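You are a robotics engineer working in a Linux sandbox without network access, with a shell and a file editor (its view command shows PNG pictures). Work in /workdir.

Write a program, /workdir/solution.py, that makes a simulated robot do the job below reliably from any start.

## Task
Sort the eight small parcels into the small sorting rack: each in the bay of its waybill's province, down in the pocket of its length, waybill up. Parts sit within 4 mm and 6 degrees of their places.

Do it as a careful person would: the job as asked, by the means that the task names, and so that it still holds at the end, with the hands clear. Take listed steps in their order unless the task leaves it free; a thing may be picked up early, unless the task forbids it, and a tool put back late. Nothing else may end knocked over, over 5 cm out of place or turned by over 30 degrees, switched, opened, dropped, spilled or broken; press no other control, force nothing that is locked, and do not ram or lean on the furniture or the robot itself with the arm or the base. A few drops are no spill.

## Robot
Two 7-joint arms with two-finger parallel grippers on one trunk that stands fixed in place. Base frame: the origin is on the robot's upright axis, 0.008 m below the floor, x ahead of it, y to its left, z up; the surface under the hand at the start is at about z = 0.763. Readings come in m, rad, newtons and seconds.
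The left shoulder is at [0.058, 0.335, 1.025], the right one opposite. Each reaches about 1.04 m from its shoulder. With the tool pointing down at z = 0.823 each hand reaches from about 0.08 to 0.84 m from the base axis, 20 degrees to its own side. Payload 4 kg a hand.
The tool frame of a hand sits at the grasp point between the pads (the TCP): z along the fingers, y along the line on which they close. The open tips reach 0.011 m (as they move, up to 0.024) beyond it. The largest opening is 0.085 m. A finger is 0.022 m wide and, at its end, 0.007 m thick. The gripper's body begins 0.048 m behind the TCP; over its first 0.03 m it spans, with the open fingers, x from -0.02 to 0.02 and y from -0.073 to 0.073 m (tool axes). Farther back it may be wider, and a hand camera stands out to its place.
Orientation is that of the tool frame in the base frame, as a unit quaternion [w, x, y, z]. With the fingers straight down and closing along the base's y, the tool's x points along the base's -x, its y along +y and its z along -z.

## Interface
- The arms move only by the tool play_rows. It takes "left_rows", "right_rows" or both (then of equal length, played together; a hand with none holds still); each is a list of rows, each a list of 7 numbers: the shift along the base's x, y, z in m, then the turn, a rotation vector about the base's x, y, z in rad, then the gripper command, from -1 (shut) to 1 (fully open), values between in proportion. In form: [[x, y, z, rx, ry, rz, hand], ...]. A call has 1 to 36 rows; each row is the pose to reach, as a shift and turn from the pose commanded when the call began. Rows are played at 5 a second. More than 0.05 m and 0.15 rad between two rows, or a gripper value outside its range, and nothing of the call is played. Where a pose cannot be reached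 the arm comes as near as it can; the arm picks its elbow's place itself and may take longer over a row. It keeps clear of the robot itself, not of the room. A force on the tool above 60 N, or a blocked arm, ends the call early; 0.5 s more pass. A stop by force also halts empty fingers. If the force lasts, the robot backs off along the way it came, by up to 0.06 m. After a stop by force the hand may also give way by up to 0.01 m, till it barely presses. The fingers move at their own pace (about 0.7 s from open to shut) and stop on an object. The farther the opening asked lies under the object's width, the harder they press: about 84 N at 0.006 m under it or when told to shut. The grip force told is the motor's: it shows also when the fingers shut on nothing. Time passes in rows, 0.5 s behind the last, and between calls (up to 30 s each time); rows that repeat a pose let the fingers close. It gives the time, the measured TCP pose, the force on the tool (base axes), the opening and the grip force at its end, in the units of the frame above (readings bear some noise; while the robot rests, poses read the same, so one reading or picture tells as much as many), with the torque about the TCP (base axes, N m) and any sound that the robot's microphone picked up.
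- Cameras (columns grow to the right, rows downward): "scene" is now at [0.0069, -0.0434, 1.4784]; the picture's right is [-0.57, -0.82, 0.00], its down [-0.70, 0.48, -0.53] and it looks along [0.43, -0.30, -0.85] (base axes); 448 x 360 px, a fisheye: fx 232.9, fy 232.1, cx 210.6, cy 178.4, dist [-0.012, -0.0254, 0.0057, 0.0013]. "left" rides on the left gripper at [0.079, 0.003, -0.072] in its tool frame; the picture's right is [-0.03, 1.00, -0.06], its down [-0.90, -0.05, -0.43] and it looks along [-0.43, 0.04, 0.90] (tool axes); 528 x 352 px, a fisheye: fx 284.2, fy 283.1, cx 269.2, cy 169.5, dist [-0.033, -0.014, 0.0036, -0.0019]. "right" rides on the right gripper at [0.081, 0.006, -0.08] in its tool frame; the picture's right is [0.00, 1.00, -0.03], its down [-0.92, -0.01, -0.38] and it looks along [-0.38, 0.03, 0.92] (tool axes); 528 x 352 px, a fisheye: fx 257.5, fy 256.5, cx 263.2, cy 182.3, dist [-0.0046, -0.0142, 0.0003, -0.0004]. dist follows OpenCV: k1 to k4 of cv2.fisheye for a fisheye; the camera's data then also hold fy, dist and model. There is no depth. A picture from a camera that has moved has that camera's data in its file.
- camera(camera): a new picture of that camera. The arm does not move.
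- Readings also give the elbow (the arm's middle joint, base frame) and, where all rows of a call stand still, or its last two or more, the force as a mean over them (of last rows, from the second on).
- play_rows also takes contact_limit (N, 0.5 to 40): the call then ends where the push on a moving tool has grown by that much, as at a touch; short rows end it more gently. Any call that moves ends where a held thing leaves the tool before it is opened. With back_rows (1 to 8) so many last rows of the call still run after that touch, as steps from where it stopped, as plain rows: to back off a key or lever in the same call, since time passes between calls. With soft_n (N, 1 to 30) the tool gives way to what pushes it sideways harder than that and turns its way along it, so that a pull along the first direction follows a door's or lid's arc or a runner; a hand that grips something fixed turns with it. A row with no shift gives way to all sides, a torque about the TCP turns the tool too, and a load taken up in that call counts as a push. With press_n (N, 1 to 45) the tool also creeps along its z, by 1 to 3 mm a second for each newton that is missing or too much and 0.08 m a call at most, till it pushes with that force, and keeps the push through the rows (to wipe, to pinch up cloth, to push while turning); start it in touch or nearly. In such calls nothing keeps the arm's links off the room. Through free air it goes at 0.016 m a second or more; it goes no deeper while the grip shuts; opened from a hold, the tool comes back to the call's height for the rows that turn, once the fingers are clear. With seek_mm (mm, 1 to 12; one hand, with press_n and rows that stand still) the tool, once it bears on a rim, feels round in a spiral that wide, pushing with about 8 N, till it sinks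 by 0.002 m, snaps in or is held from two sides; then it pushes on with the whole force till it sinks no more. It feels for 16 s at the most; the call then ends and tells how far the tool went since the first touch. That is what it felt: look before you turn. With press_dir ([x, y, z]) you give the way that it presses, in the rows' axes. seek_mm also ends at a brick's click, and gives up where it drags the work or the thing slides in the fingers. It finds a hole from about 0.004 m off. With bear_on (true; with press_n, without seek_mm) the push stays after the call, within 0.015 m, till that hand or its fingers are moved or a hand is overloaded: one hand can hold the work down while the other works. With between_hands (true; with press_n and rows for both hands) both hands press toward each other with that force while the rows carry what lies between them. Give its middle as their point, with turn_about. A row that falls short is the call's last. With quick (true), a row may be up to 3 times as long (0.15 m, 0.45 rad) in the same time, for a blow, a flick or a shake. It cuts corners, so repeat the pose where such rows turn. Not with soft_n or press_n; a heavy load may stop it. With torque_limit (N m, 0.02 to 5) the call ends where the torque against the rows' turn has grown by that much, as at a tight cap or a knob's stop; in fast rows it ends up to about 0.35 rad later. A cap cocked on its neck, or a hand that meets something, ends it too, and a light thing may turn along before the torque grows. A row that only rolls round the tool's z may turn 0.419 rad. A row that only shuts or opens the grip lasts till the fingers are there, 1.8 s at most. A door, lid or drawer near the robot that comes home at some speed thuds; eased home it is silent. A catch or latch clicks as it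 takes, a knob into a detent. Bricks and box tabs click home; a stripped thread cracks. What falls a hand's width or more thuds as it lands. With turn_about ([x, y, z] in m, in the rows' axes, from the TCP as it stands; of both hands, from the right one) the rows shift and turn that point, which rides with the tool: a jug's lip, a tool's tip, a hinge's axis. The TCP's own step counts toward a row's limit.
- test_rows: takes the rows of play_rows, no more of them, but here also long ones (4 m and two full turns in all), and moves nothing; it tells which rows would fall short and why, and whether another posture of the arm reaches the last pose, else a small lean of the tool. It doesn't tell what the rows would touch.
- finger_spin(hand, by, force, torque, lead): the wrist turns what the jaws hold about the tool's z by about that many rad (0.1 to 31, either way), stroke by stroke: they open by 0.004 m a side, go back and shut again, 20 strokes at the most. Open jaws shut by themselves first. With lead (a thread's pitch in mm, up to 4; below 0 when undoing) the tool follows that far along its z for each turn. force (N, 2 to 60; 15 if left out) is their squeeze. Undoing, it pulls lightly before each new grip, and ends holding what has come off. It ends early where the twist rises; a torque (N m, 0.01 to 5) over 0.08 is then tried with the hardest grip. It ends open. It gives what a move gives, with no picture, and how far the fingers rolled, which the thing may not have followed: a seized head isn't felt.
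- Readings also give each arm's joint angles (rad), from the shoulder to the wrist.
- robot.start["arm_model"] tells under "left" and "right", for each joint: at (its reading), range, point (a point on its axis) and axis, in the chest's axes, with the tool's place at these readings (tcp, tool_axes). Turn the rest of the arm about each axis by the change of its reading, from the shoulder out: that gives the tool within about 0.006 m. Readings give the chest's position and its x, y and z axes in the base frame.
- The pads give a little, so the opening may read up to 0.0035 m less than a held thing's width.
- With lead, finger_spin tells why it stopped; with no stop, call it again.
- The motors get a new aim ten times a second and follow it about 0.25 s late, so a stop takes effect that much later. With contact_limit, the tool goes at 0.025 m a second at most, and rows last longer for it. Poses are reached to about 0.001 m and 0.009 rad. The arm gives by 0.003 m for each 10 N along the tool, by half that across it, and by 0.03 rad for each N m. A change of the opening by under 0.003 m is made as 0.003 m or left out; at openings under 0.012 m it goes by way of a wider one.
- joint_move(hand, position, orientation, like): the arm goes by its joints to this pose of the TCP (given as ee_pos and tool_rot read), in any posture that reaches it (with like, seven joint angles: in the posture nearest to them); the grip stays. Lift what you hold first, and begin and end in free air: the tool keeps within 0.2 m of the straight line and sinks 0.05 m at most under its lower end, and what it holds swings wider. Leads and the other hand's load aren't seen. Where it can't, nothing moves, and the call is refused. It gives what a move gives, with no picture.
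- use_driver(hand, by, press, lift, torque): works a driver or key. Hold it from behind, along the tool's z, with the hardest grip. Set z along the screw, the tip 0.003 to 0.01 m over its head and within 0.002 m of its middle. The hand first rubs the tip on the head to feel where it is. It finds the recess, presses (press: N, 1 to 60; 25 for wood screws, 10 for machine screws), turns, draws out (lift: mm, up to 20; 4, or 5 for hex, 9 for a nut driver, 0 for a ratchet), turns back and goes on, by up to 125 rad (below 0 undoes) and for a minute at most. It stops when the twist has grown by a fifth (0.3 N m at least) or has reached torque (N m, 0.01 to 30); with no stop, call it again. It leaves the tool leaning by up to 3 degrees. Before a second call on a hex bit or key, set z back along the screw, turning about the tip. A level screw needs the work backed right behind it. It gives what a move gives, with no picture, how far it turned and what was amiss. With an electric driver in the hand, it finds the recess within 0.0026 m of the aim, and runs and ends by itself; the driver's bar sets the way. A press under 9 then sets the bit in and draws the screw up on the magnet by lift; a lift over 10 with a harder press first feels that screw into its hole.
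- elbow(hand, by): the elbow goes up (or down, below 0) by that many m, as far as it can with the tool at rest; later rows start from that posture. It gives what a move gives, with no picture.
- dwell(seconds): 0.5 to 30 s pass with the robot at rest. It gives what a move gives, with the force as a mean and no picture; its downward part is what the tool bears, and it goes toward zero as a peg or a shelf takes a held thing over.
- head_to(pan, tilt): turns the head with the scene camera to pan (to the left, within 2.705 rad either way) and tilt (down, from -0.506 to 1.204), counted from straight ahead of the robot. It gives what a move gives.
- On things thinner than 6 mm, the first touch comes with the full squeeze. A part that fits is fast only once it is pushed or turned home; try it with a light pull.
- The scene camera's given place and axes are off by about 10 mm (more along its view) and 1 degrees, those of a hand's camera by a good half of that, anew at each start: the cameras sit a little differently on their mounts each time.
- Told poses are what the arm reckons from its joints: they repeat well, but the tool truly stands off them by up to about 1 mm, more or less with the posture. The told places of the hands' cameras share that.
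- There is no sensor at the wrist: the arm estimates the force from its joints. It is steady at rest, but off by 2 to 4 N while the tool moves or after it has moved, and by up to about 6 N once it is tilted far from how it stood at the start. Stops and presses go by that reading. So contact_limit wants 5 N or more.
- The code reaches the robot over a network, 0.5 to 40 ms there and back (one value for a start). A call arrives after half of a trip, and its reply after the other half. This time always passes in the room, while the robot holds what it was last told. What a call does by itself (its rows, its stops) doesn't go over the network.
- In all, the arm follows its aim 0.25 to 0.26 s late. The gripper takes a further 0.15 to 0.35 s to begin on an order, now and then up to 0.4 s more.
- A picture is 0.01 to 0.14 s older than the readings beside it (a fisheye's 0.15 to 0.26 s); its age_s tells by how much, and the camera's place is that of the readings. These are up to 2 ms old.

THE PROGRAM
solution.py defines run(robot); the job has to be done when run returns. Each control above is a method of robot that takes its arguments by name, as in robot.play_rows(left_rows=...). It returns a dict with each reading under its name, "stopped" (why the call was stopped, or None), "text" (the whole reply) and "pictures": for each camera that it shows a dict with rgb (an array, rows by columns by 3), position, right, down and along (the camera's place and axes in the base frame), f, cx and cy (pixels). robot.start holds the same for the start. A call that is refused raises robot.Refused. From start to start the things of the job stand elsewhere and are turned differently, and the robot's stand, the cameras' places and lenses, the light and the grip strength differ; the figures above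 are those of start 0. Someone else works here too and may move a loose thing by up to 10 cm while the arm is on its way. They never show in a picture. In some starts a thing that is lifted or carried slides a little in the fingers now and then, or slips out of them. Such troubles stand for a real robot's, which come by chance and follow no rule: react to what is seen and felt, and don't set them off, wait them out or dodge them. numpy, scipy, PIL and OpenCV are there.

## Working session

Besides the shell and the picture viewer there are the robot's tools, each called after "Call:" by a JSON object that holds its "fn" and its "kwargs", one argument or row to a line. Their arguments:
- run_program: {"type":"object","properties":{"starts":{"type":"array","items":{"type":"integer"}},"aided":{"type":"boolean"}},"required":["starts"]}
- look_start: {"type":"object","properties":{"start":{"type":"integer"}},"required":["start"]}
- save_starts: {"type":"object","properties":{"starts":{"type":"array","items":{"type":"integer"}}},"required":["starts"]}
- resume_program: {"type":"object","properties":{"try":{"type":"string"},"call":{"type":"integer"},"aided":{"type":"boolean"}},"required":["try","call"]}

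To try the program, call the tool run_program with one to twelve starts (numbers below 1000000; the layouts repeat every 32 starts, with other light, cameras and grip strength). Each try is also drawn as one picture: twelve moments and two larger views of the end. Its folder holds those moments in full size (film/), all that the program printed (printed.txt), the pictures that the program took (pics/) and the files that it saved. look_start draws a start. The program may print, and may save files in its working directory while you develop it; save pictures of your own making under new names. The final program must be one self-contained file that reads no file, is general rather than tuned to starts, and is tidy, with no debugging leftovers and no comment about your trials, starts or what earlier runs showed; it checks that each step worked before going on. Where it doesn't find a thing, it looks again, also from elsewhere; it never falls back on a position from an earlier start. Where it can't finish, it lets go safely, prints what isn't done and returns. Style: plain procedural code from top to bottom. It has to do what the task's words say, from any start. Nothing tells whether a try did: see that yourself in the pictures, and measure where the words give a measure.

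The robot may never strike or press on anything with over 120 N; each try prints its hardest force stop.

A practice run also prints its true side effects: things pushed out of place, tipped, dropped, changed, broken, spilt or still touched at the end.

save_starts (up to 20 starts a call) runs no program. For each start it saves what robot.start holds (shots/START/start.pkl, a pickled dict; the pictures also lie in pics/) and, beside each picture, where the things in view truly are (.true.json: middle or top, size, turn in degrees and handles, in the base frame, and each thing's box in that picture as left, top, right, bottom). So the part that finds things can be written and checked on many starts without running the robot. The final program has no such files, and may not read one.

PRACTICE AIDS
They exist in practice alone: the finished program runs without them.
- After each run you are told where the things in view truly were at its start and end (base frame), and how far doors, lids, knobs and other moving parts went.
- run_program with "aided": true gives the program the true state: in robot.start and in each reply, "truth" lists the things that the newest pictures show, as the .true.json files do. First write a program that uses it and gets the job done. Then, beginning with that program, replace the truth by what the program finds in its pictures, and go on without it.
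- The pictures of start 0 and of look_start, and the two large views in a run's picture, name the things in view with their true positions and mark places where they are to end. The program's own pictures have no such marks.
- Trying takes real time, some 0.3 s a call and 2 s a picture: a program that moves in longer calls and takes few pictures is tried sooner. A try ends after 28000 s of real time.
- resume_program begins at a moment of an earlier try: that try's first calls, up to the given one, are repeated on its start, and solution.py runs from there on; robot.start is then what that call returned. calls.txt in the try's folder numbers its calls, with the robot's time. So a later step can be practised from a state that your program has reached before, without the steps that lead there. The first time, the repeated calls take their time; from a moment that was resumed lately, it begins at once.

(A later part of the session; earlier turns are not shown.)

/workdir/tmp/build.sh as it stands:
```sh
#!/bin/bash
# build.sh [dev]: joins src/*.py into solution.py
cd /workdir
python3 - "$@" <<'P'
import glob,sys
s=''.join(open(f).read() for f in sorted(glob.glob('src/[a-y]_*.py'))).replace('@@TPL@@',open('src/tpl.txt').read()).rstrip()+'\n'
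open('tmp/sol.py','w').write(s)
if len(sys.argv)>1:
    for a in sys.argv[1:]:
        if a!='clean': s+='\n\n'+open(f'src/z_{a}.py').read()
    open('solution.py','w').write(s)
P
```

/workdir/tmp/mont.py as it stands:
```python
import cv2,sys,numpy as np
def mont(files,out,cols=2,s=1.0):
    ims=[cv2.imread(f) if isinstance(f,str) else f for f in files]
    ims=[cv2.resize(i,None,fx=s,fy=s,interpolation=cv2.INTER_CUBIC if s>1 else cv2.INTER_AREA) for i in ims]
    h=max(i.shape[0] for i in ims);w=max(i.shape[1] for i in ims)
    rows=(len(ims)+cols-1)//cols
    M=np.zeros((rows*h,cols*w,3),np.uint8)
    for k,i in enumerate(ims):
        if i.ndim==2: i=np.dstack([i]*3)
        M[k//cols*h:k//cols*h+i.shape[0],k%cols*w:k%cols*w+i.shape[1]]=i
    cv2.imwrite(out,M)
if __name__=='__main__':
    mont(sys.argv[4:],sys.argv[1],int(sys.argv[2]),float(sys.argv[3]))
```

```bash
cd /workdir && cat src/e_plan.py src/f_work.py src/z_log.py
```

```text
# ---------------------------------------------------------------- planning

def seat_pose(job, kind, pocket):
    """A parcel's pose when it is down in a pocket."""
    return pocket_pose(job, pocket) @ frame(UP * parcel_size(job, kind)[2])


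def is_seated(job, kind, pose, pocket):
    error = np.linalg.inv(seat_pose(job, kind, pocket)) @ pose
    return (abs(error[:3, 3]) < [0.0045, 0.0045, 0.005]).all() and abs(error[0, 0]) > 0.996 and error[2, 2] > 0.997


def unsorted(job):
    return [kind for kind in KINDS if kind not in job["parcels"] or not is_seated(job, kind, job["parcels"][kind], kind)]


def obstacles(job, but=None):
    """Boxes for the table, the rack's two steps up to their rims, and the parcels that lie anywhere."""
    boxes = [(job["rack"], np.array([-2, -2, -1]), np.array([2, 2, job["scale"] * RIM]))]
    for front, floor in ROWS:
        corners = [front, -RACK_HALF_WIDTH, -1], [front + ROW_DEPTH, RACK_HALF_WIDTH, floor + RIM]
        boxes.append((job["rack"], *job["scale"] * np.array(corners)))
    return boxes + [parcel_box(job, kind, pose) for kind, pose in job["parcels"].items() if kind != but]


def hand_points(opening):
    return np.vstack([box_points(low, high, (3, 2, 3)) for low, high in hand_parts(opening) + WRIST_PARTS])


def clearance(boxes, points):
    return min([box_distance(box, points).min() for box in boxes], default=1.0)


def grip_pose(job, kind, along, tilt, depth):
    """The tool's pose in a parcel's frame, with the pads' lowest corners this deep under the waybill."""
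    lowest = tip_reach(parcel_size(job, kind)[1]) * np.cos(tilt) + 0.011 * abs(np.sin(tilt))
    return hand_pose((along, 0, lowest - depth), 0, tilt)


def plan_transfer(job, kind, hands, pockets):
    """The best way for one of the hands to bring a parcel into one of the pockets, or None if none reaches."""
    length, width, height = parcel_size(job, kind)
    boxes, best = obstacles(job, kind), None
    deepest = min(height - job["scale"] * POCKET_DEPTH - 0.004, 0.027)
    shapes = {gap: hand_points(width + 2 * gap) for gap in (0.003, RELEASE_GAP, 0.008)}
    for hand, pocket, turn, tilt, along, depth in itertools.product(
            hands, pockets, (0, np.pi), (0.0, 0.2, 0.35, 0.5, 0.62, 0.75), (0, -0.22, 0.22), {deepest, min(deepest, 0.017)}):
        flip, grip = frame(turn=UP * turn), grip_pose(job, kind, along * length, tilt, depth)
        pick, place = job["parcels"][kind] @ flip @ grip, seat_pose(job, kind, pocket) @ grip
        outward = unit(pick[:2, 3] - shoulder(hand)[:2]) @ unit(pick[:2, 0])
        stretch = max(overreach(hand, pick), 0)
        score = -1.5 * (tilt - 0.35) ** 2 - abs(along) + 0.2 * outward - 25 * stretch + 30 * depth
        if overreach(hand, place) > -0.004 or stretch > 0.04 or outward < -0.4 or best and score < best["score"]:
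            continue
        room_there = min(clearance(boxes, apply(place, shapes[RELEASE_GAP])),
                         clearance(boxes[3:], parcel_points(job, kind, seat_pose(job, kind, pocket), (7, 3, 3))))
        for gap, shape in shapes.items():
            room = min(clearance(boxes, apply(pick, shape)), room_there)
            total = score + 400 * min(room - 0.0035, 0) + 60 * (gap - 0.008)
            if not best or total > best["score"]:
                best = {"score": total, "room": room, "kind": kind, "hand": hand, "pocket": pocket, "flip": flip,
                        "grip": grip, "opening": width + 2 * gap}
    return best


def plan_next(job, kinds):
    """Choose the parcel with most room; one that no arm can both reach and deliver goes by way of another pocket."""
    plans = []
    for kind in kinds:
        plan = plan_transfer(job, kind, HANDS, [kind])
        if not plan:
            pockets = [pocket for pocket in KINDS if pocket[1] == kind[1] and plan_transfer(
                dict(job, parcels={kind: seat_pose(job, kind, pocket)}), kind, HANDS, [kind])]
            plan = plan_transfer(job, kind, HANDS, pockets)
        if plan:
            plan["score"] += 1.0 * (plan["pocket"] != kind) + 0.5 * (plan["hand"] == job["busy_hand"])
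            plans.append(plan)
    return max(plans, key=lambda plan: plan["score"], default=None)


def carrying_path(job, hand, load, goal):
    """Poses that take the hand with its load (points in the tool frame) to above the goal, just clear of everything."""
    start, boxes = tool_pose(job, hand), obstacles(job)
    behind = max(local(job["rack"], start[:3, 3])[0] - 0.09, 0)
    poses = subdivided([start, moved(start, -behind * job["rack"][:3, 0]), goal], 0.02)
    body = np.vstack([load, hand_points(job["opening"][hand])])
    heights = []
    for pose in poses:
        points = apply(within_reach(hand, pose), body)
        rise = job["rack"][2, 3] + 0.055 * job["scale"] - points[:, 2].min()
        for box in boxes[1:]:
            top = apply(box[0], box_points(*box[1:]))[:, 2].max()
            over = box_distance(box, points * [1, 1, 0] + UP * (top - 0.015)) < 0.025
            rise = max(rise, top - points[over, 2].min(initial=9.0))
        heights.append(pose[2, 3] + rise + 0.02)
    heights = np.minimum(np.maximum.accumulate(heights), np.maximum.accumulate(heights[::-1])[::-1])
    return [at_height(pose, height) for pose, height in zip(poses, heights)]


# ---------------------------------------------------------------- handling a parcel

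def is_holding(job, hand):
    readings = job["readings"]
    return readings[hand + "_grip_force"] > 3 and readings[hand + "_grip_width"] > 0.025


def raised(tool, rise):
    """The tool drawn up along the plane of its pads."""
    return moved(tool, rise * unit(UP - tool[2, 1] * tool[:3, 1]))


def reach_for(job, plan):
    """Bring the open fingers around the parcel, looking on the way; gives the last view, or None if it has moved."""
    hand, kind = plan["hand"], plan["kind"]
    make_room(job, hand)
    job["opening"][hand] = plan["opening"]
    for rise in (0.07, 0.038, 0):
        expected = job["parcels"][kind]
        pick = expected @ plan["flip"] @ plan["grip"]
        if rise > 0.05:
            arrived = travel(job, hand, raised(pick, rise))
        else:
            arrived = move(job, hand, [raised(pick, 0.038), raised(pick, rise)], contact_limit=7)
        view = take_view(job, hand)
        if kind not in note_parcels(job, view, [expected[2, 3]]):
            job["parcels"].pop(kind, None)
            return None
        if not arrived or not near(job["parcels"][kind], expected, 0.012, 0.12) or kind not in unsorted(job):
            return None
    return view


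def grip_parcel(job, hand, width):
    """Close the fingers just firmly enough, since a hard grip crushes the carton; tells whether they hold it."""
    set_opening(job, hand, width - job["squeeze"][hand])
    while job["readings"][hand + "_grip_force"] < GRIP_FORCE and job["squeeze"][hand] < 0.007:
        if job["readings"][hand + "_grip_width"] < width - 0.003:
            job["squeeze"][hand] = FIRST_SQUEEZE
            return False
        job["squeeze"][hand] += 0.001
        set_opening(job, hand, width + 0.003)
        set_opening(job, hand, width - job["squeeze"][hand])
    return is_holding(job, hand)


def measure_held(job, view, kind, held, bias):
    """Find the waybill between the fingers, also if it has slid; gives its pose in the tool frame, or None."""
    for pitch, down, along in itertools.product((0, 0.25, -0.25), (0, 0.01), (0, 0.006, -0.006, 0.012, -0.012)):
        guess = view["tool"] @ held @ frame((along, 0, -down), (0, pitch, 0))
        pose, match = align_waybill(job, view, guess, kind[0], 0.3, 0.03)
        if match > 0.8:
            return np.linalg.inv(view["tool"]) @ pose @ bias
    return None


def put_in_pocket(job, plan, held, bias):
    """Carry the parcel over its pocket and lower it in; tells whether it is seen to sit on the pocket's floor."""
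    hand, kind, pocket = plan["hand"], plan["kind"], plan["pocket"]
    goal = seat_pose(job, kind, pocket) @ plan["flip"] @ np.linalg.inv(held)
    if not move(job, hand, carrying_path(job, hand, parcel_points(job, kind, held, (7, 3, 2)), goal)):
        return False
    correction, lowered = np.zeros(3), False
    for _ in range(16):
        view = take_view(job, hand)
        held = measure_held(job, view, kind, held, bias) if is_holding(job, hand) else None
        if held is None:
            return False
        tool = view["tool"]
        track_rack(job, dict(view, clear=masked(job, view, view["clear"],
                                                [parcel_points(job, kind, tool @ held, (7, 3, 2))], 3)))
        if is_seated(job, kind, tool @ held, pocket):
            job["parcels"][kind] = tool @ held
            return True
        if lowered:
            # Caught on a rim, the parcel tips toward the side on which there is room.
            correction = 0.5 * correction + 0.0017 * unit((tool @ held)[:3, 2] * [1, 1, 0])
        goal = moved(seat_pose(job, kind, pocket) @ plan["flip"] @ np.linalg.inv(held), correction)
        over_rim = moved(goal, UP * (job["scale"] * POCKET_DEPTH + 0.006))
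        lowered = not lowered and near(tool, over_rim, 0.003, 0.04)
        if lowered:
            move(job, hand, [over_rim, moved(goal, -0.001 * UP)], contact_limit=6)
        else:
            height = max(tool[2, 3], over_rim[2, 3] + 0.008)
            move(job, hand, [at_height(tool, height), at_height(over_rim, height), over_rim], step=0.015)
    return False


def let_go(job, hand):
    """Open the fingers a little and draw them out upward."""
    set_opening(job, hand, job["readings"][hand + "_grip_width"] + 2 * RELEASE_GAP)
    move(job, hand, [raised(tool_pose(job, hand), 0.05)], step=0.015)


def transfer(job, plan):
    """Try to bring one parcel into its pocket, and note where it is afterward."""
    hand, kind = plan["hand"], plan["kind"]
    view = reach_for(job, plan)
    if not view:
        return
    pose = job["parcels"].pop(kind)
    height = (pose[2, 3] - job["rack"][2, 3]) / job["scale"] - TRAY_FLOOR
    if abs(height - np.mean(PARCEL_HEIGHTS[kind[1]])) < 0.008:
        job["heights"].setdefault(kind, height)
    bias = np.linalg.inv(align_waybill(job, view, pose, kind[0], 0.3, 0.03)[0]) @ pose
    if grip_parcel(job, hand, parcel_size(job, kind)[1]) and not put_in_pocket(job, plan, np.linalg.inv(view["tool"]) @ pose, bias):
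        print("LOST", kind, is_holding(job, hand))
        if is_holding(job, hand):
            move(job, hand, [at_height(tool_pose(job, hand), job["rack"][2, 3] + 0.03)], contact_limit=7)
        let_go(job, hand)
        job["opening"][hand] = FULL_OPENING
        target = at_height(tool_pose(job, hand), job["rack"][2, 3] + 0.06)[:3, 3]
        for yaw, tilt in ((0, 0.4), (1.2, 0.9), (0, 0.9), (-1.2, 0.9), (0, 0)):
            if kind in note_parcels(job, look_at(job, hand, target, yaw, tilt, 0.3), target[2] + np.array([-0.01, 0.025, 0.06])):
                break
        return
    let_go(job, hand)
    note_parcels(job, take_view(job, hand))


# ---------------------------------------------------------------- the job

def run(robot):
    job = {"robot": robot, "readings": dict(robot.start), "opening": dict.fromkeys(HANDS, FULL_OPENING),
           "rack": frame((0.6, 0, 0.755)), "scale": 1.0, "mount_error": {hand: np.zeros(6) for hand in HANDS},
           "parcels": {}, "heights": {}, "busy_hand": None, "squeeze": dict.fromkeys(HANDS, FIRST_SQUEEZE)}
    job["mount"] = {hand: np.linalg.inv(tool_pose(job, hand)) @ told_camera(robot.start["pictures"][hand])
                    for hand in HANDS}
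    turn_cameras_outward(job)
    survey_rack(job)
    searches = 0
    for _ in range(30):
        plan = plan_next(job, [kind for kind in unsorted(job) if kind in job["parcels"]])
        if plan:
            transfer(job, plan)
        elif unsorted(job) and searches < 2:
            searches += 1
            look_at_trays(job)
        else:
            break
    look_at(job, job["busy_hand"], apply(job["rack"], 0.08 * UP), 0, 0.4, 0.35)
    for hand in HANDS:
        park(job, hand)
    print("not sorted:", unsorted(job))
import pickle as _pickle, sys as _sys, time as _time, traceback as _tb
np.set_printoptions(suppress=True, linewidth=200, precision=2)
_LOG = []
_F = open("log.txt", "w")
_T0 = _time.time()


def _say(*a):
    print(*a, file=_F, flush=True)


class _Proxy:
    def __init__(self, robot):
        self._r, self.start, self.Refused, self.n, self.last = robot, robot.start, robot.Refused, 0, dict(robot.start)

    def __getattr__(self, name):
        def call(**kw):
            f, chain, job = _sys._getframe(1), [], None
            while f and f.f_code.co_name != "run":
                chain.append(f.f_code.co_name)
                job = f.f_locals.get("job", job)
                f = f.f_back
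            chain = "<".join(c for c in chain if c not in ("play", "take_view", "<genexpr>", "_w"))
            try:
                r = getattr(self._r, name)(**kw)
            except self.Refused as e:
                _say("REFUSED", name, chain, e)
                raise
            self.n += 1
            self.last.update(r)
            entry = dict(n=self.n, name=name, kw=kw, chain=chain, reply=r, last={k: v for k, v in self.last.items() if k.startswith(("left", "right", "time"))})
            if job is not None:
                entry["job"] = _pickle.loads(_pickle.dumps({k: v for k, v in job.items() if k not in ("robot", "readings")}))
            _LOG.append(entry)
            if name == "camera":
                _say(self.n, "PIC", kw["camera"], chain, round(_time.time() - _T0), round(_time.process_time()))
            else:
                h = "left" if "left_rows" in kw or kw.get("hand") == "left" else "right"
                nums = hand_numbers(tool_pose({"readings": r}, h))
                _say(self.n, f"{r['time_s']:.1f}", h[0], chain, np.round(nums[:3] * 1e3, 1), np.round(np.degrees(nums[3:]), 1), "F", r[h + "_force"],
                     "g", r[h + "_grip_width"], r[h + "_grip_force"], np.round(r[h + "_joint angles"], 1), "STOP " + str(r["stopped"]) if r["stopped"] else "")
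            return r
        return call


def _wrap(name, show):
    f = globals()[name]

    def _w(*a, **k):
        r = f(*a, **k)
        try:
            _say("   ", name, show(r, *a))
        except Exception as e:
            _say("   ", name, "show failed", repr(e))
        return r
    globals()[name] = _w


def _six(p):
    return None if p is None else np.r_[p[:3, 3] * 1e3, Rotation.from_matrix(p[:3, :3]).as_euler("ZYX", degrees=True)].round(1)


_wrap("plan_next", lambda r, *a: r and {k: (hand_numbers(v)[[0, 2, 4]].round(3) if k == "grip" else round(v[0, 0]) if k == "flip" else round(float(v), 4) if isinstance(v, float) else v) for k, v in r.items() if not isinstance(v, np.ndarray) or k in ("grip", "flip")})
_wrap("fit_rack", lambda r, job, *a: (round(r[1], 2), r[2], _six(np.linalg.inv(job["rack"]) @ r[0]["rack"])[:4]))
_wrap("measure_held", lambda r, *a: None if r is None else (hand_numbers(np.linalg.inv(r)) * [1e3, 1e3, 1e3, 57.3, 57.3, 57.3]).round(1))
_wrap("note_parcels", lambda r, job, *a: [k[0][:3] + k[1][0] for k in r])
_run = run


def run(robot):
    t0 = _time.time()
    try:
        _run(_Proxy(robot))
    except BaseException:
        _tb.print_exc(file=_F)
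        print('CRASH', _tb.format_exc()[-300:])
    _say("real time", _time.time() - t0)
    _pickle.dump([dict(n=0, name="start", reply=robot.start)] + _LOG, open("log.pkl", "wb"))
```

```bash
cd /workdir && tmp/build.sh log && cat tmp/show.sh && cat tmp/rl.py
```

```text
#!/bin/bash
# show.sh run first last : log lines between call numbers
awk -v a=$2 -v b=$3 '/^[0-9]/{n=$1} n>=a&&n<=b' /workdir/runs/$1/log.txt | sed -E 's/<transfer//; s/<sort_parcels//; s/<survey_rack//; s/( g [0-9.]+ [0-9.]+) \[[^]]*\]/\1/; s/; the commanded pose.*//; s/stopped in row/row/; s/ \((left|right) hand\)//; s/the force on the tool changed by as much as was asked/contact/; s/array//g; s/  +/ /g; s/\[ /[/g'"; s/'//g" | cut -c1-210
import pickle,sys,time
from sol import *
from mont import mont
np.set_printoptions(suppress=True,linewidth=200,precision=1)
ID={('short',42):'JIANGSU',('short',44):'ZHEJIANG',('short',46):'HENAN',('short',48):'SHANDONG',('long',36):'SHANDONG',('long',38):'JIANGSU',('long',40):'ZHEJIANG',('long',42):'HENAN'}
def load(run): return pickle.load(open(f'/workdir/runs/{run}/log.pkl','rb'))
def view_of(e,job=None):
    job=job or e['job'];h=e['kw']['camera']
    return make_view(job,h,e['reply']['pictures'][h],tool_pose({'readings':e['last']},h),e['last'][h+'_grip_width'])
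def true_rack(L):
    for e in L:
        for t in e['reply'].get('truth') or []:
            if 'rack' in t['name']: return frame([*t['centre'][:2],t['foot_top_z'][0]],UP*np.radians(t['yaw']+90)),(t['size'][0]+t['size'][1])/.63
def kind_of(t,k):
    ln=t['name'].split()[0];key=min([q for q in ID if q[0]==ln],key=lambda q:abs(q[1]-t['size'][2]/k*1e3));return ID[key],ln
def draw(e,job=None,v=None,rack=True,extra={}):
    job=job or e['job'];v=v or view_of(e,job);im=cv2.resize(np.asarray(v['lens']['rgb'])[...,::-1],None,fx=2,fy=2,interpolation=cv2.INTER_CUBIC)
    im=(255*(im/255)**.7).astype(np.uint8)
    if rack:
        for p in visible_edges(job,v)[1]: cv2.circle(im,tuple(np.rint(p*2+.5).astype(int)),1,(0,0,255),-1)
    for k,p in {**job['parcels'],**extra}.items():
        for q in project(job,v,np.vstack([parcel_points(job,k,p,c) for c in((12,2,2),(2,7,2),(2,2,5))])): cv2.circle(im,tuple(np.rint(q*2+.5).astype(int)),1,(0,255,0),-1)
    return im
if __name__=='__main__':
    L=load(sys.argv[1]);ns=[int(a) for a in sys.argv[3:]]
    mont([draw(L[n]) for n in ns],'a.png',2 if len(ns)<=4 else 3,float(sys.argv[2])/2)
```

Call:
{"fn": "run_program", "kwargs": {
  "starts": [2,5,6,8,9,15],
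  "aided": true
}}

```text
start 2: the program ran to its end; ended at 321 s after 154 calls; force stops 0; side effects: small jiangsu short broken; small shandong long broken; small jiangsu long broken; small zhejiang short broken; picture: runs/012_start2/film.png
truly, at the start (base frame, m): long small parcel middle [0.587, 0.345, 0.775], turned 58.0 degrees; short small parcel middle [0.541, 0.266, 0.778], turned -152.0 degrees; short small parcel middle [0.767, -0.376, 0.776], turned 61.0 degrees; long small parcel middle [0.744, -0.289, 0.773], turned -86.0 degrees; short small parcel middle [0.74, 0.318, 0.779], turned -145.0 degrees; long small parcel middle [0.59, -0.402, 0.774], turned -69.0 degrees; long small parcel middle [0.732, 0.215, 0.776], turned -95.0 degrees; short small parcel middle [0.573, -0.311, 0.777], turned -91.0 degrees; small sorting rack middle [0.611, -0.04, 0.788], turned -90.0 degrees; grey post tray middle [0.649, 0.289, 0.757], turned -101.0 degrees; green post tray middle [0.671, -0.341, 0.757], turned -84.0 degrees
truly, at the end (base frame, m): long small parcel middle [0.587, 0.345, 0.775], turned 58.0 degrees; short small parcel middle [0.541, 0.266, 0.778], turned -152.0 degrees; short small parcel middle [0.737, -0.38, 0.776], turned 60.0 degrees; long small parcel middle [0.745, -0.289, 0.773], turned -87.0 degrees; short small parcel middle [0.74, 0.318, 0.779], turned -145.0 degrees; long small parcel middle [0.591, -0.402, 0.774], turned -69.0 degrees; long small parcel middle [0.732, 0.215, 0.776], turned -95.0 degrees; short small parcel middle [0.574, -0.311, 0.777], turned -91.0 degrees; grey post tray middle [0.649, 0.289, 0.757], turned -101.0 degrees; green post tray middle [0.671, -0.341, 0.757], turned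 -84.0 degrees
not sorted: [('JIANGSU', 'long'), ('JIANGSU', 'short'), ('ZHEJIANG', 'long'), ('ZHEJIANG', 'short'), ('HENAN', 'long'), ('HENAN', 'short'), ('SHANDONG', 'long'), ('SHANDONG', 'short')]

start 5: the program ran to its end; ended at 362 s after 191 calls; force stops 0; side effects: none; picture: runs/012_start5/film.png
truly, at the start (base frame, m): long small parcel middle [0.695, 0.394, 0.784], turned -80.0 degrees; short small parcel middle [0.68, 0.297, 0.787], turned -145.0 degrees; short small parcel middle [0.581, -0.347, 0.785], turned -55.0 degrees; long small parcel middle [0.57, -0.226, 0.783], turned 89.0 degrees; short small parcel middle [0.534, 0.406, 0.788], turned -173.0 degrees; long small parcel middle [0.552, 0.281, 0.784], turned -88.0 degrees; long small parcel middle [0.693, -0.351, 0.785], turned -167.0 degrees; short small parcel middle [0.727, -0.247, 0.786], turned 80.0 degrees; green post tray middle [0.614, 0.345, 0.769], turned -87.0 degrees; grey post tray middle [0.651, -0.299, 0.769], turned -97.0 degrees; small sorting rack middle [0.618, 0.02, 0.796], turned -98.0 degrees
truly, at the end (base frame, m): long small parcel middle [0.694, -0.028, 0.834], turned -98.0 degrees; short small parcel middle [0.55, 0.068, 0.796], turned -98.0 degrees; short small parcel middle [0.691, 0.049, 0.835], turned -98.0 degrees; long small parcel middle [0.553, -0.009, 0.791], turned 82.0 degrees; short small parcel middle [0.53, -0.079, 0.797], turned 82.0 degrees; long small parcel middle [0.715, 0.118, 0.833], turned -98.0 degrees; long small parcel middle [0.574, 0.138, 0.794], turned -98.0 degrees; short small parcel middle [0.67, -0.099, 0.836], turned 82.0 degrees; green post tray middle [0.614, 0.345, 0.769], turned -87.0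 degrees; grey post tray middle [0.651, -0.299, 0.769], turned -97.0 degrees
not sorted: []

start 6: the program ran to its end; ended at 174 s after 103 calls; force stops 0; side effects: none; picture: runs/012_start6/film.png
truly, at the start (base frame, m): long small parcel middle [0.593, -0.423, 0.789], turned 95.0 degrees; short small parcel middle [0.456, 0.388, 0.792], turned 151.0 degrees; short small parcel middle [0.445, -0.384, 0.79], turned -143.0 degrees; long small parcel middle [0.479, 0.282, 0.787], turned -91.0 degrees; short small parcel middle [0.61, -0.334, 0.793], turned 71.0 degrees; long small parcel middle [0.465, -0.27, 0.788], turned 81.0 degrees; long small parcel middle [0.623, 0.419, 0.79], turned -71.0 degrees; short small parcel middle [0.618, 0.314, 0.791], turned -115.0 degrees; small sorting rack middle [0.556, -0.002, 0.803], turned -81.0 degrees; grey post tray middle [0.539, -0.355, 0.771], turned -100.0 degrees; green post tray middle [0.554, 0.354, 0.771], turned -76.0 degrees
truly, at the end (base frame, m): long small parcel middle [0.593, -0.423, 0.789], turned 95.0 degrees; short small parcel middle [0.456, 0.388, 0.792], turned 151.0 degrees; short small parcel middle [0.445, -0.384, 0.79], turned -143.0 degrees; long small parcel middle [0.479, 0.282, 0.787], turned -91.0 degrees; short small parcel middle [0.61, -0.334, 0.793], turned 71.0 degrees; long small parcel middle [0.465, -0.27, 0.788], turned 81.0 degrees; long small parcel middle [0.623, 0.419, 0.79], turned -71.0 degrees; short small parcel middle [0.618, 0.314, 0.791], turned -115.0 degrees; grey post tray middle [0.539, -0.355, 0.771], turned -100.0 degrees; green post tray middle [0.554, 0.354, 0.771], turned -76.0 degrees
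not sorted: [('JIANGSU', 'long'), ('JIANGSU', 'short'), ('ZHEJIANG', 'long'), ('ZHEJIANG', 'short'), ('HENAN', 'long'), ('HENAN', 'short'), ('SHANDONG', 'long'), ('SHANDONG', 'short')]

start 8: the program ran to its end; ended at 385 s after 195 calls; force stops 0; side effects: none; picture: runs/012_start8/film.png
truly, at the start (base frame, m): long small parcel middle [0.479, 0.273, 0.777], turned -99.0 degrees; short small parcel middle [0.71, -0.447, 0.78], turned -140.0 degrees; short small parcel middle [0.492, 0.174, 0.778], turned 45.0 degrees; long small parcel middle [0.662, -0.351, 0.775], turned 96.0 degrees; short small parcel middle [0.614, 0.287, 0.781], turned -37.0 degrees; long small parcel middle [0.573, -0.472, 0.776], turned 113.0 degrees; long small parcel middle [0.629, 0.193, 0.778], turned 89.0 degrees; short small parcel middle [0.534, -0.392, 0.779], turned 147.0 degrees; grey post tray middle [0.548, 0.233, 0.758], turned -86.0 degrees; small sorting rack middle [0.586, -0.087, 0.791], turned -87.0 degrees
truly, at the end (base frame, m): long small parcel middle [0.684, -0.126, 0.835], turned -87.0 degrees; short small parcel middle [0.498, -0.047, 0.791], turned -86.0 degrees; short small parcel middle [0.52, 0.125, 0.787], turned 90.0 degrees; long small parcel middle [0.52, -0.136, 0.786], turned 93.0 degrees; short small parcel middle [0.508, -0.219, 0.792], turned -87.0 degrees; long small parcel middle [0.675, 0.048, 0.834], turned 94.0 degrees; long small parcel middle [0.51, 0.037, 0.789], turned 93.0 degrees; short small parcel middle [0.674, -0.21, 0.837], turned 93.0 degrees; grey post tray middle [0.551, 0.282, 0.758], turned -90.0 degrees; green post tray middle [0.614, -0.421, 0.758], turned -74.0 degrees
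LOST ('JIANGSU', 'short') False
not sorted: [('JIANGSU', 'short')]

start 9: the program ran to its end; ended at 352 s after 188 calls; force stops 0; side effects: none; picture: runs/012_start9/film.png
truly, at the start (base frame, m): long small parcel middle [0.745, -0.477, 0.782], turned 84.0 degrees; short small parcel middle [0.715, -0.376, 0.785], turned -50.0 degrees; short small parcel middle [0.548, 0.307, 0.783], turned -157.0 degrees; long small parcel middle [0.56, 0.21, 0.78], turned -91.0 degrees; short small parcel middle [0.693, 0.224, 0.786], turned -133.0 degrees; long small parcel middle [0.57, -0.385, 0.781], turned -86.0 degrees; long small parcel middle [0.68, 0.331, 0.783], turned 86.0 degrees; short small parcel middle [0.597, -0.474, 0.784], turned 12.0 degrees; small sorting rack middle [0.588, -0.068, 0.796], turned -102.0 degrees; green post tray middle [0.623, 0.272, 0.764], turned -91.0 degrees
truly, at the end (base frame, m): long small parcel middle [0.673, -0.131, 0.84], turned 78.0 degrees; short small parcel middle [0.513, -0.006, 0.796], turned -102.0 degrees; short small parcel middle [0.676, -0.041, 0.842], turned -102.0 degrees; long small parcel middle [0.51, -0.097, 0.791], turned -102.0 degrees; short small parcel middle [0.477, -0.175, 0.797], turned -102.0 degrees; long small parcel middle [0.709, 0.037, 0.839], turned -103.0 degrees; long small parcel middle [0.548, 0.072, 0.794], turned 78.0 degrees; short small parcel middle [0.64, -0.21, 0.843], turned 78.0 degrees; green post tray middle [0.623, 0.272, 0.764], turned -91.0 degrees; grey post tray middle [0.658, -0.423, 0.764], turned -85.0 degrees
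not sorted: []

start 15: the program ran to its end; ended at 446 s after 255 calls; force stops 0; side effects: none; picture: runs/012_start15/film.png
truly, at the start (base frame, m): long small parcel middle [0.538, -0.345, 0.784], turned -113.0 degrees; short small parcel middle [0.527, -0.416, 0.787], turned 66.0 degrees; short small parcel middle [0.72, -0.395, 0.785], turned -28.0 degrees; long small parcel middle [0.687, -0.482, 0.782], turned 71.0 degrees; short small parcel middle [0.568, 0.387, 0.788], turned 131.0 degrees; long small parcel middle [0.605, 0.305, 0.783], turned -76.0 degrees; long small parcel middle [0.722, 0.415, 0.785], turned 119.0 degrees; short small parcel middle [0.742, 0.318, 0.786], turned 99.0 degrees; small sorting rack middle [0.625, -0.078, 0.798], turned -102.0 degrees
truly, at the end (base frame, m): long small parcel middle [0.708, -0.141, 0.842], turned -102.0 degrees; short small parcel middle [0.55, -0.018, 0.798], turned 78.0 degrees; short small parcel middle [0.712, -0.051, 0.843], turned -102.0 degrees; long small parcel middle [0.548, -0.107, 0.793], turned 78.0 degrees; short small parcel middle [0.515, -0.185, 0.799], turned 78.0 degrees; long small parcel middle [0.745, 0.027, 0.841], turned -101.0 degrees; long small parcel middle [0.582, 0.06, 0.796], turned 78.0 degrees; short small parcel middle [0.676, -0.219, 0.844], turned 78.0 degrees; grey post tray middle [0.613, -0.414, 0.766], turned -109.0 degrees; green post tray middle [0.67, 0.35, 0.766], turned -80.0 degrees
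LOST ('ZHEJIANG', 'short') False
LOST ('ZHEJIANG', 'short') True
not sorted: []
```

```bash
cd /workdir && tmp/show.sh 012_start2 30 75
```

```text
30 PIC left look_at 78 8
 fit_rack (0.91, 480, ([-0. , -0. , 0.2, -0.1]))
31 74.6 l move<travel<look_at [603.6 -38.6 952.5] [51.6 -2.8 -0.2] F [0.4, 1.7, 0.2] g 0.0853 0.1 
32 PIC left look_at 84 9
 fit_rack (0.82, 468, ([-0. , -0.1, 0.4, -0.2]))
33 82.0 l move<travel<look_at [608.3 51. 940.9] [-63.7 28.4 -0.2] F [-0.5, 2.5, -0.3] g 0.0853 0.1 
34 83.9 l move<travel<look_at [609.2 68.1 937.6] [-85.8 34.3 0.1] F [1.0, 2.2, -1.4] g 0.0853 0.0 
35 PIC left look_at 94 11
 fit_rack (0.86, 551, ([0.1, -0. , -0.1, -0.1]))
36 89.4 l move<travel<look_at [617.9 -42.3 973.4] [-149. -0.3 0.1] F [0.1, 1.0, -1.9] g 0.0853 0.0 
37 PIC left look_at 100 12
 fit_rack (0.93, 606, ([0. , -0.1, -0.1, 0. ]))
 plan_next None
38 96.8 l move<travel<look_at<look_at_trays [564.7 237.3 1011.8] [-31.6 18.2 -0.2] F [-0.3, 0.9, -1.5] g 0.0853 0.1 
39 99.1 l move<travel<look_at<look_at_trays [549.6 312. 1022.7] [-0.1 22.6 0.1] F [-0.3, 1.0, -1.5] g 0.0853 0.1 
40 PIC left look_at<look_at_trays 110 14
 note_parcels [HENl, SHAs, HENs, ZHEl]
41 102.0 l move<travel<park<make_room<look_at<look_at_trays [420. 380.5 1080.1] [0. 17.4 -0.2] F [-0.2, 1.1, -1.3] g 0.0853 0.1 
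42 104.1 r move<travel<look_at<look_at_trays [563.2 -371.4 1030.1] [-0.1 22.7 0. ] F [-0.7, 1.2, -0.4] g 0.0853 0.1 
43 PIC right look_at<look_at_trays 116 15
 note_parcels [ZHEs, JIAs, SHAl, JIAl]
 plan_next {score: 1.468, room: 0.0058, kind: (ZHEJIANG, short), hand: right, pocket: (ZHEJIANG, short), flip: 1, grip: ([0. , -0. , 0.35]), opening: 0.0686}
44 107.7 r move<travel<reach_for [572.3 -311. 869.5] [-1. 20.3 -0. ] F [0.0, 0.5, -0.9] g 0.0691 0.0 
45 PIC right reach_for 121 16
 note_parcels [ZHEs, SHAl, JIAl]
46 111.1 r move<reach_for [573.6 -311. 837. ] [-1.1 19.8 -0.2] F [0.2, 0.9, -0.3] g 0.0691 0.2 
47 PIC right reach_for 125 17
 note_parcels [JIAl, ZHEs]
48 114.6 r move<reach_for [572.6 -310.5 797.7] [-1. 20.3 -0. ] F [-0.3, 1.5, -0.2] g 0.0691 0.0 
49 PIC right reach_for 130 18
 note_parcels [JIAl, ZHEs]
50 117.4 r set_opening<grip_parcel [572.8 -310.5 797.9] [-1. 20.3 -0. ] F [-0.2, 1.4, 0.0] g 0.0515 2.5 
51 118.9 r set_opening<grip_parcel [572.7 -310.5 797.9] [-1. 20.3 -0. ] F [-0.4, 1.4, -0.1] g 0.0554 0.0 
52 120.7 r set_opening<grip_parcel [572.7 -310.7 797.2] [-1.1 20.3 -0.1] F [0.3, 0.6, -0.7] g 0.0497 0.2 STOP row 3: the held thing left the tool
53 122.0 r set_opening<grip_parcel [572.7 -310.7 797.2] [-1. 20.3 -0. ] F [-0.1, 0.6, -0.6] g 0.0554 0.1 
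54 123.5 r set_opening<grip_parcel [572.7 -310.7 797.2] [-1. 20.3 -0. ] F [-0.1, 0.6, -0.8] g 0.049 0.1 
55 125.0 r set_opening<let_go [572.7 -310.7 797.2] [-1. 20.3 -0. ] F [0.1, 0.6, -0.7] g 0.0576 0.1 
56 126.7 r move<let_go [572.8 -310.4 846.9] [-1. 20.3 -0. ] F [0.7, 0.9, -0.5] g 0.0576 0.0 
57 PIC right transfer 143 19
 note_parcels [JIAl]
 plan_next {score: 1.4483, room: 0.0058, kind: (JIANGSU, short), hand: right, pocket: (JIANGSU, short), flip: -1, grip: ([0. , -0. , 0.35]), opening: 0.0686}
58 130.4 r move<travel<reach_for [766. -376.9 865.7] [-29.2 20.3 -0.1] F [0.2, 0.9, -1.4] g 0.0688 0.0 
59 PIC right reach_for 148 19
 note_parcels [JIAs]
 plan_next {score: 1.4481, room: 0.0058, kind: (JIANGSU, short), hand: right, pocket: (JIANGSU, short), flip: -1, grip: ([0. , -0. , 0.35]), opening: 0.0686}
60 133.4 r move<travel<reach_for [736. -378.5 866.3] [-29.7 20.2 0. ] F [0.1, 0.5, -0.7] g 0.0688 0.0 
61 PIC right reach_for 152 20
 note_parcels [JIAs]
62 136.7 r move<reach_for [736.1 -378.7 834.4] [-30.1 19.7 0. ] F [0.4, -0.2, 0.1] g 0.0688 0.1 
63 PIC right reach_for 156 21
 note_parcels [JIAs]
64 140.4 r move<reach_for [736.3 -379.1 796.4] [-30.1 20.3 -0.1] F [-0.1, 1.2, -1.0] g 0.0688 0.0 
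65 PIC right reach_for 161 22
 note_parcels [JIAs]
66 142.5 r set_opening<grip_parcel [736.2 -379. 796.4] [-30.2 20.4 0. ] F [-0.2, 0.9, -0.8] g 0.0511 3.0 
67 143.8 r set_opening<grip_parcel [736.2 -379.1 796.4] [-30.2 20.4 0. ] F [-0.1, 0.7, -0.8] g 0.0565 0.0 
68 145.1 r set_opening<grip_parcel [736.3 -379.1 796.5] [-30.2 20.4 0. ] F [0.1, 0.6, -0.4] g 0.0511 4.7 
69 146.6 r set_opening<grip_parcel [736. -379. 796.] [-30.2 20.4 0. ] F [0.0, 0.7, -0.1] g 0.0562 0.0 
70 148.1 r set_opening<grip_parcel [736.2 -379. 796.4] [-30. 20.4 -0. ] F [0.1, 0.5, 0.2] g 0.0497 5.3 
71 149.6 r set_opening<grip_parcel [736.1 -378.9 796.4] [-30. 20.4 -0. ] F [0.0, 0.6, -0.5] g 0.0554 0.0 
72 151.5 r set_opening<grip_parcel [735.1 -379.1 796. ] [-30.2 20.1 0.4] F [1.3, 0.4, -0.4] g 0.0482 0.2 STOP row 3: the held thing left the tool
73 153.1 r set_opening<let_go [735.2 -379.1 796. ] [-30.2 20.1 0.4] F [1.3, 0.3, -0.3] g 0.0572 0.1 
74 154.8 r move<let_go [735.5 -379.1 845.6] [-30.2 20.1 0.4] F [-0.2, 1.5, -0.6] g 0.0572 0.1 
75 PIC right transfer 179 23
 note_parcels []
 plan_next {score: 1.2865, room: 0.0058, kind: (SHANDONG, long), hand: right, pocket: (SHANDONG, long), flip: 1, grip: ([0. , 0. , 0.35]), opening: 0.0686}
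```

```bash
cd /workdir && tmp/show.sh 012_start6 1 55
```

```text
1 1.2 l turn_cameras_outward [451.7 88.4 1042. ] [-174.2 0. 0. ] F [-1.4, 1.6, 2.6] g 0.0853 0.0 
2 7.0 l move<travel<park<turn_cameras_outward [430.2 315.2 1067.6] [-54.9 11.8 -0.2] F [-1.4, -0.9, 3.5] g 0.0853 0.0 
3 10.3 l move<travel<park<turn_cameras_outward [419.7 420.5 1080.7] [-0.1 17.2 0.4] F [-0.8, -1.2, 2.2] g 0.0853 0.2 
4 11.0 r turn_cameras_outward [454. -299.6 1111.4] [174. 0. -0.1] F [1.6, -0.6, 0.9] g 0.0853 0.1 
5 16.8 r move<travel<park<turn_cameras_outward [431. -382.2 1090.4] [55.1 11.8 0.2] F [0.5, -0.9, -0.7] g 0.0853 0.1 
6 20.1 r move<travel<park<turn_cameras_outward [419.3 -420.3 1079.6] [0.2 17.2 -0.3] F [0.6, 0.4, -0.4] g 0.0853 0.1 
7 23.8 r move<travel<look_at<find_rack [507.9 -28.6 1113.1] [-0.2 22.6 0. ] F [0.2, -1.1, -0.8] g 0.0853 0.0 
8 PIC right look_at<find_rack 21 0
 fit_rack (0.93, 587, ([0.2, -0.3, 1. , -0.7]))
 fit_rack (0.93, 587, ([0.2, -0.1, -1.3, -0.7]))
 fit_rack (0.94, 588, ([0.9, -0.7, -1.3, 2.3]))
 fit_rack (0.94, 588, ([0.9, -0.9, 1. , 2.3]))
9 27.2 r move<travel<look_at [439.3 15. 1113.5] [0.1 23.2 -0.2] F [-0.3, -2.3, 1.3] g 0.0853 0.1 
10 PIC right look_at 26 2
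 fit_rack (0.92, 618, ([4.7, -3.6, 1.7, 0.2]))
11 30.6 r move<travel<look_at [408.2 8.6 960.2] [0.3 39.7 -0.1] F [0.2, -0.4, -1.4] g 0.0853 0.1 
12 PIC right look_at 32 2
 fit_rack (0.95, 627, ([5.7, -1.3, 5.3, 0.2]))
13 33.2 r move<travel<look_at [487. 7.5 923.9] [-0.4 20.5 0.1] F [0.2, -1.3, -1.5] g 0.0853 0.0 
14 PIC right look_at 36 3
 fit_rack (0.98, 551, ([0. , 0.2, 3.1, 0.1]))
15 37.4 r move<travel<look_at [557.5 10.6 973.8] [-51.1 -2.9 0.4] F [0.9, 0.2, -0.8] g 0.0853 0.0 
16 PIC right look_at 41 3
 fit_rack (0.9, 522, ([-1.2, -3.1, 0.1, -0. ]))
17 43.9 r move<travel<look_at [544. -95.3 957.7] [63.4 28.4 -0.1] F [-1.0, 0.3, -0.9] g 0.0853 0.0 
18 45.8 r move<travel<look_at [541.1 -116.9 953. ] [86.2 34.2 -0.1] F [0.7, -1.8, 0.1] g 0.0853 0.1 
19 PIC right look_at 50 4
 fit_rack (0.93, 592, ([0.2, -0.4, 0.1, -0.1]))
20 50.8 r move<travel<look_at [561.8 -14.3 992.7] [148.6 0.2 0.2] F [-0.5, -1.5, 0.9] g 0.0853 0.0 
21 PIC right look_at 56 5
 fit_rack (0.9, 597, ([-0.1, 0.1, -0.4, 0.1]))
22 57.6 r move<travel<park<make_room<look_at [450.5 -335.3 1062.2] [32. 13.6 -0.2] F [2.9, -0.6, 0.6] g 0.0853 0.1 
23 59.9 r move<travel<park<make_room<look_at [420.2 -422.7 1079.8] [-0.2 17.1 0.3] F [0.9, 0.1, 1.5] g 0.0853 0.0 
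24 64.1 l move<travel<look_at [491.5 -25.7 1123.9] [-0.1 22.7 -0.1] F [0.7, 1.5, 2.5] g 0.0853 0.1 
25 PIC left look_at 69 6
 fit_rack (0.93, 561, ([-0. , 0. , 0.1, 0. ]))
26 67.2 l move<travel<look_at [440.1 -19.1 977.3] [-0.3 40. 0.2] F [2.2, 1.4, 3.7] g 0.0853 0.2 
27 PIC left look_at 73 7
 fit_rack (0.94, 577, ([0. , 0. , -0.3, -0. ]))
28 70.5 l move<travel<look_at [506. -13.4 925.6] [0.2 20.1 -0.3] F [-0.9, 1.2, 3.3] g 0.0853 0.0 
29 PIC left look_at 78 8
 fit_rack (0.93, 468, ([-0. , -0. , 0.1, 0. ]))
30 75.5 l move<travel<look_at [574.8 -0.7 963.6] [51.6 -2.6 0.1] F [-1.9, 0.4, 2.3] g 0.0853 0.1 
31 PIC left look_at 84 9
 fit_rack (0.87, 498, ([-0. , 0. , -0.2, -0.1]))
32 82.6 l move<travel<look_at [541.5 73.6 959.4] [-64. 28.4 0.3] F [-0.2, -1.0, 2.4] g 0.0853 0.1 
33 84.5 l move<travel<look_at [535.4 87.7 957.5] [-85.7 34.2 -0.3] F [-3.7, 0.1, 1.3] g 0.0853 0.1 
34 PIC left look_at 93 11
 fit_rack (0.91, 586, ([-0.1, 0. , 0. , 0. ]))
35 90.3 l move<travel<look_at [538.3 4.4 983.1] [-149. -0. -0.1] F [-0.9, 1.1, 2.6] g 0.0853 0.1 
36 PIC left look_at 100 12
 fit_rack (0.94, 536, ([-0., -0., 0., -0.]))
 plan_next None
37 97.7 l move<travel<look_at<look_at_trays [478.4 263.9 1029.1] [-31.6 18.1 0.1] F [0.8, -1.0, 2.1] g 0.0853 0.0 
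38 100.0 l move<travel<look_at<look_at_trays [462.7 332.9 1041.3] [-0.2 23. -0.2] F [-0.4, 0.9, 2.3] g 0.0853 0.2 
39 PIC left look_at<look_at_trays 110 14
 note_parcels [HENl, HENs, ZHEs, SHAl]
40 102.8 l move<travel<park<make_room<look_at<look_at_trays [419.9 417.5 1080.6] [0.4 17.1 0.2] F [-0.1, -0.6, 2.9] g 0.0853 0.0 
41 104.7 r move<travel<look_at<look_at_trays [537.5 -341.5 1040.4] [0. 22.8 -0. ] F [-0.2, -0.3, 0.2] g 0.0853 0.0 
42 PIC right look_at<look_at_trays 116 15
 note_parcels [ZHEl, JIAs, SHAs, JIAl]
 plan_next {score: 1.4965, room: 0.0059, kind: (HENAN, short), hand: right, pocket: (HENAN, short), flip: -1, grip: ([0. , -0. , 0.35]), opening: 0.0702}
43 111.4 r move<travel<reach_for [461. 368.3 945.4] [59.3 21.7 0.6] F [2.3, -2.1, -0.4] g 0.0704 0.1 
44 PIC right reach_for 123 16
 note_parcels [HENl, HENs, ZHEs, SHAl]
 plan_next {score: 1.4965, room: 0.0059, kind: (HENAN, short), hand: right, pocket: (HENAN, short), flip: -1, grip: ([0. , -0. , 0.35]), opening: 0.0702}
45 113.1 r move<travel<reach_for [460.8 368.2 945.5] [59.3 21.7 0.6] F [2.2, -1.9, -0.2] g 0.0704 0.0 
46 PIC right reach_for 127 17
 note_parcels [HENl, ZHEs, SHAl, HENs]
 plan_next {score: 1.4965, room: 0.0059, kind: (HENAN, short), hand: right, pocket: (HENAN, short), flip: -1, grip: ([0. , -0. , 0.35]), opening: 0.0702}
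47 115.0 r move<travel<reach_for [460.8 368.2 945.5] [59.3 21.7 0.6] F [2.4, -2.0, -0.3] g 0.0704 0.1 
48 PIC right reach_for 130 18
 note_parcels [HENl, ZHEs, SHAl, HENs]
 plan_next {score: 1.4965, room: 0.0059, kind: (HENAN, short), hand: right, pocket: (HENAN, short), flip: -1, grip: ([0. , -0. , 0.35]), opening: 0.0702}
49 117.0 r move<travel<reach_for [460.8 368.2 945.5] [59.3 21.7 0.6] F [2.4, -2.0, -0.2] g 0.0704 0.0 
50 PIC right reach_for 134 19
 note_parcels [HENl, ZHEs, SHAl, HENs]
 plan_next {score: 1.4965, room: 0.0059, kind: (HENAN, short), hand: right, pocket: (HENAN, short), flip: -1, grip: ([0. , -0. , 0.35]), opening: 0.0702}
51 119.1 r move<travel<reach_for [460.8 368.2 945.5] [59.3 21.7 0.6] F [2.3, -2.0, -0.2] g 0.0704 0.0 
52 PIC right reach_for 139 21
 note_parcels [HENl, ZHEs, SHAl, HENs]
 plan_next {score: 1.4965, room: 0.0059, kind: (HENAN, short), hand: right, pocket: (HENAN, short), flip: -1, grip: ([0. , -0. , 0.35]), opening: 0.0702}
53 121.1 r move<travel<reach_for [460.8 368.2 945.5] [59.3 21.7 0.6] F [2.3, -2.1, -0.3] g 0.0704 0.1 
54 PIC right reach_for 143 22
 note_parcels [HENl, ZHEs, SHAl, HENs]
 plan_next {score: 1.4965, room: 0.0059, kind: (HENAN, short), hand: right, pocket: (HENAN, short), flip: -1, grip: ([0. , -0. , 0.35]), opening: 0.0702}
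55 122.9 r move<travel<reach_for [460.8 368.2 945.5] [59.3 21.7 0.6] F [2.3, -2.1, -0.3] g 0.0704 0.1 
```

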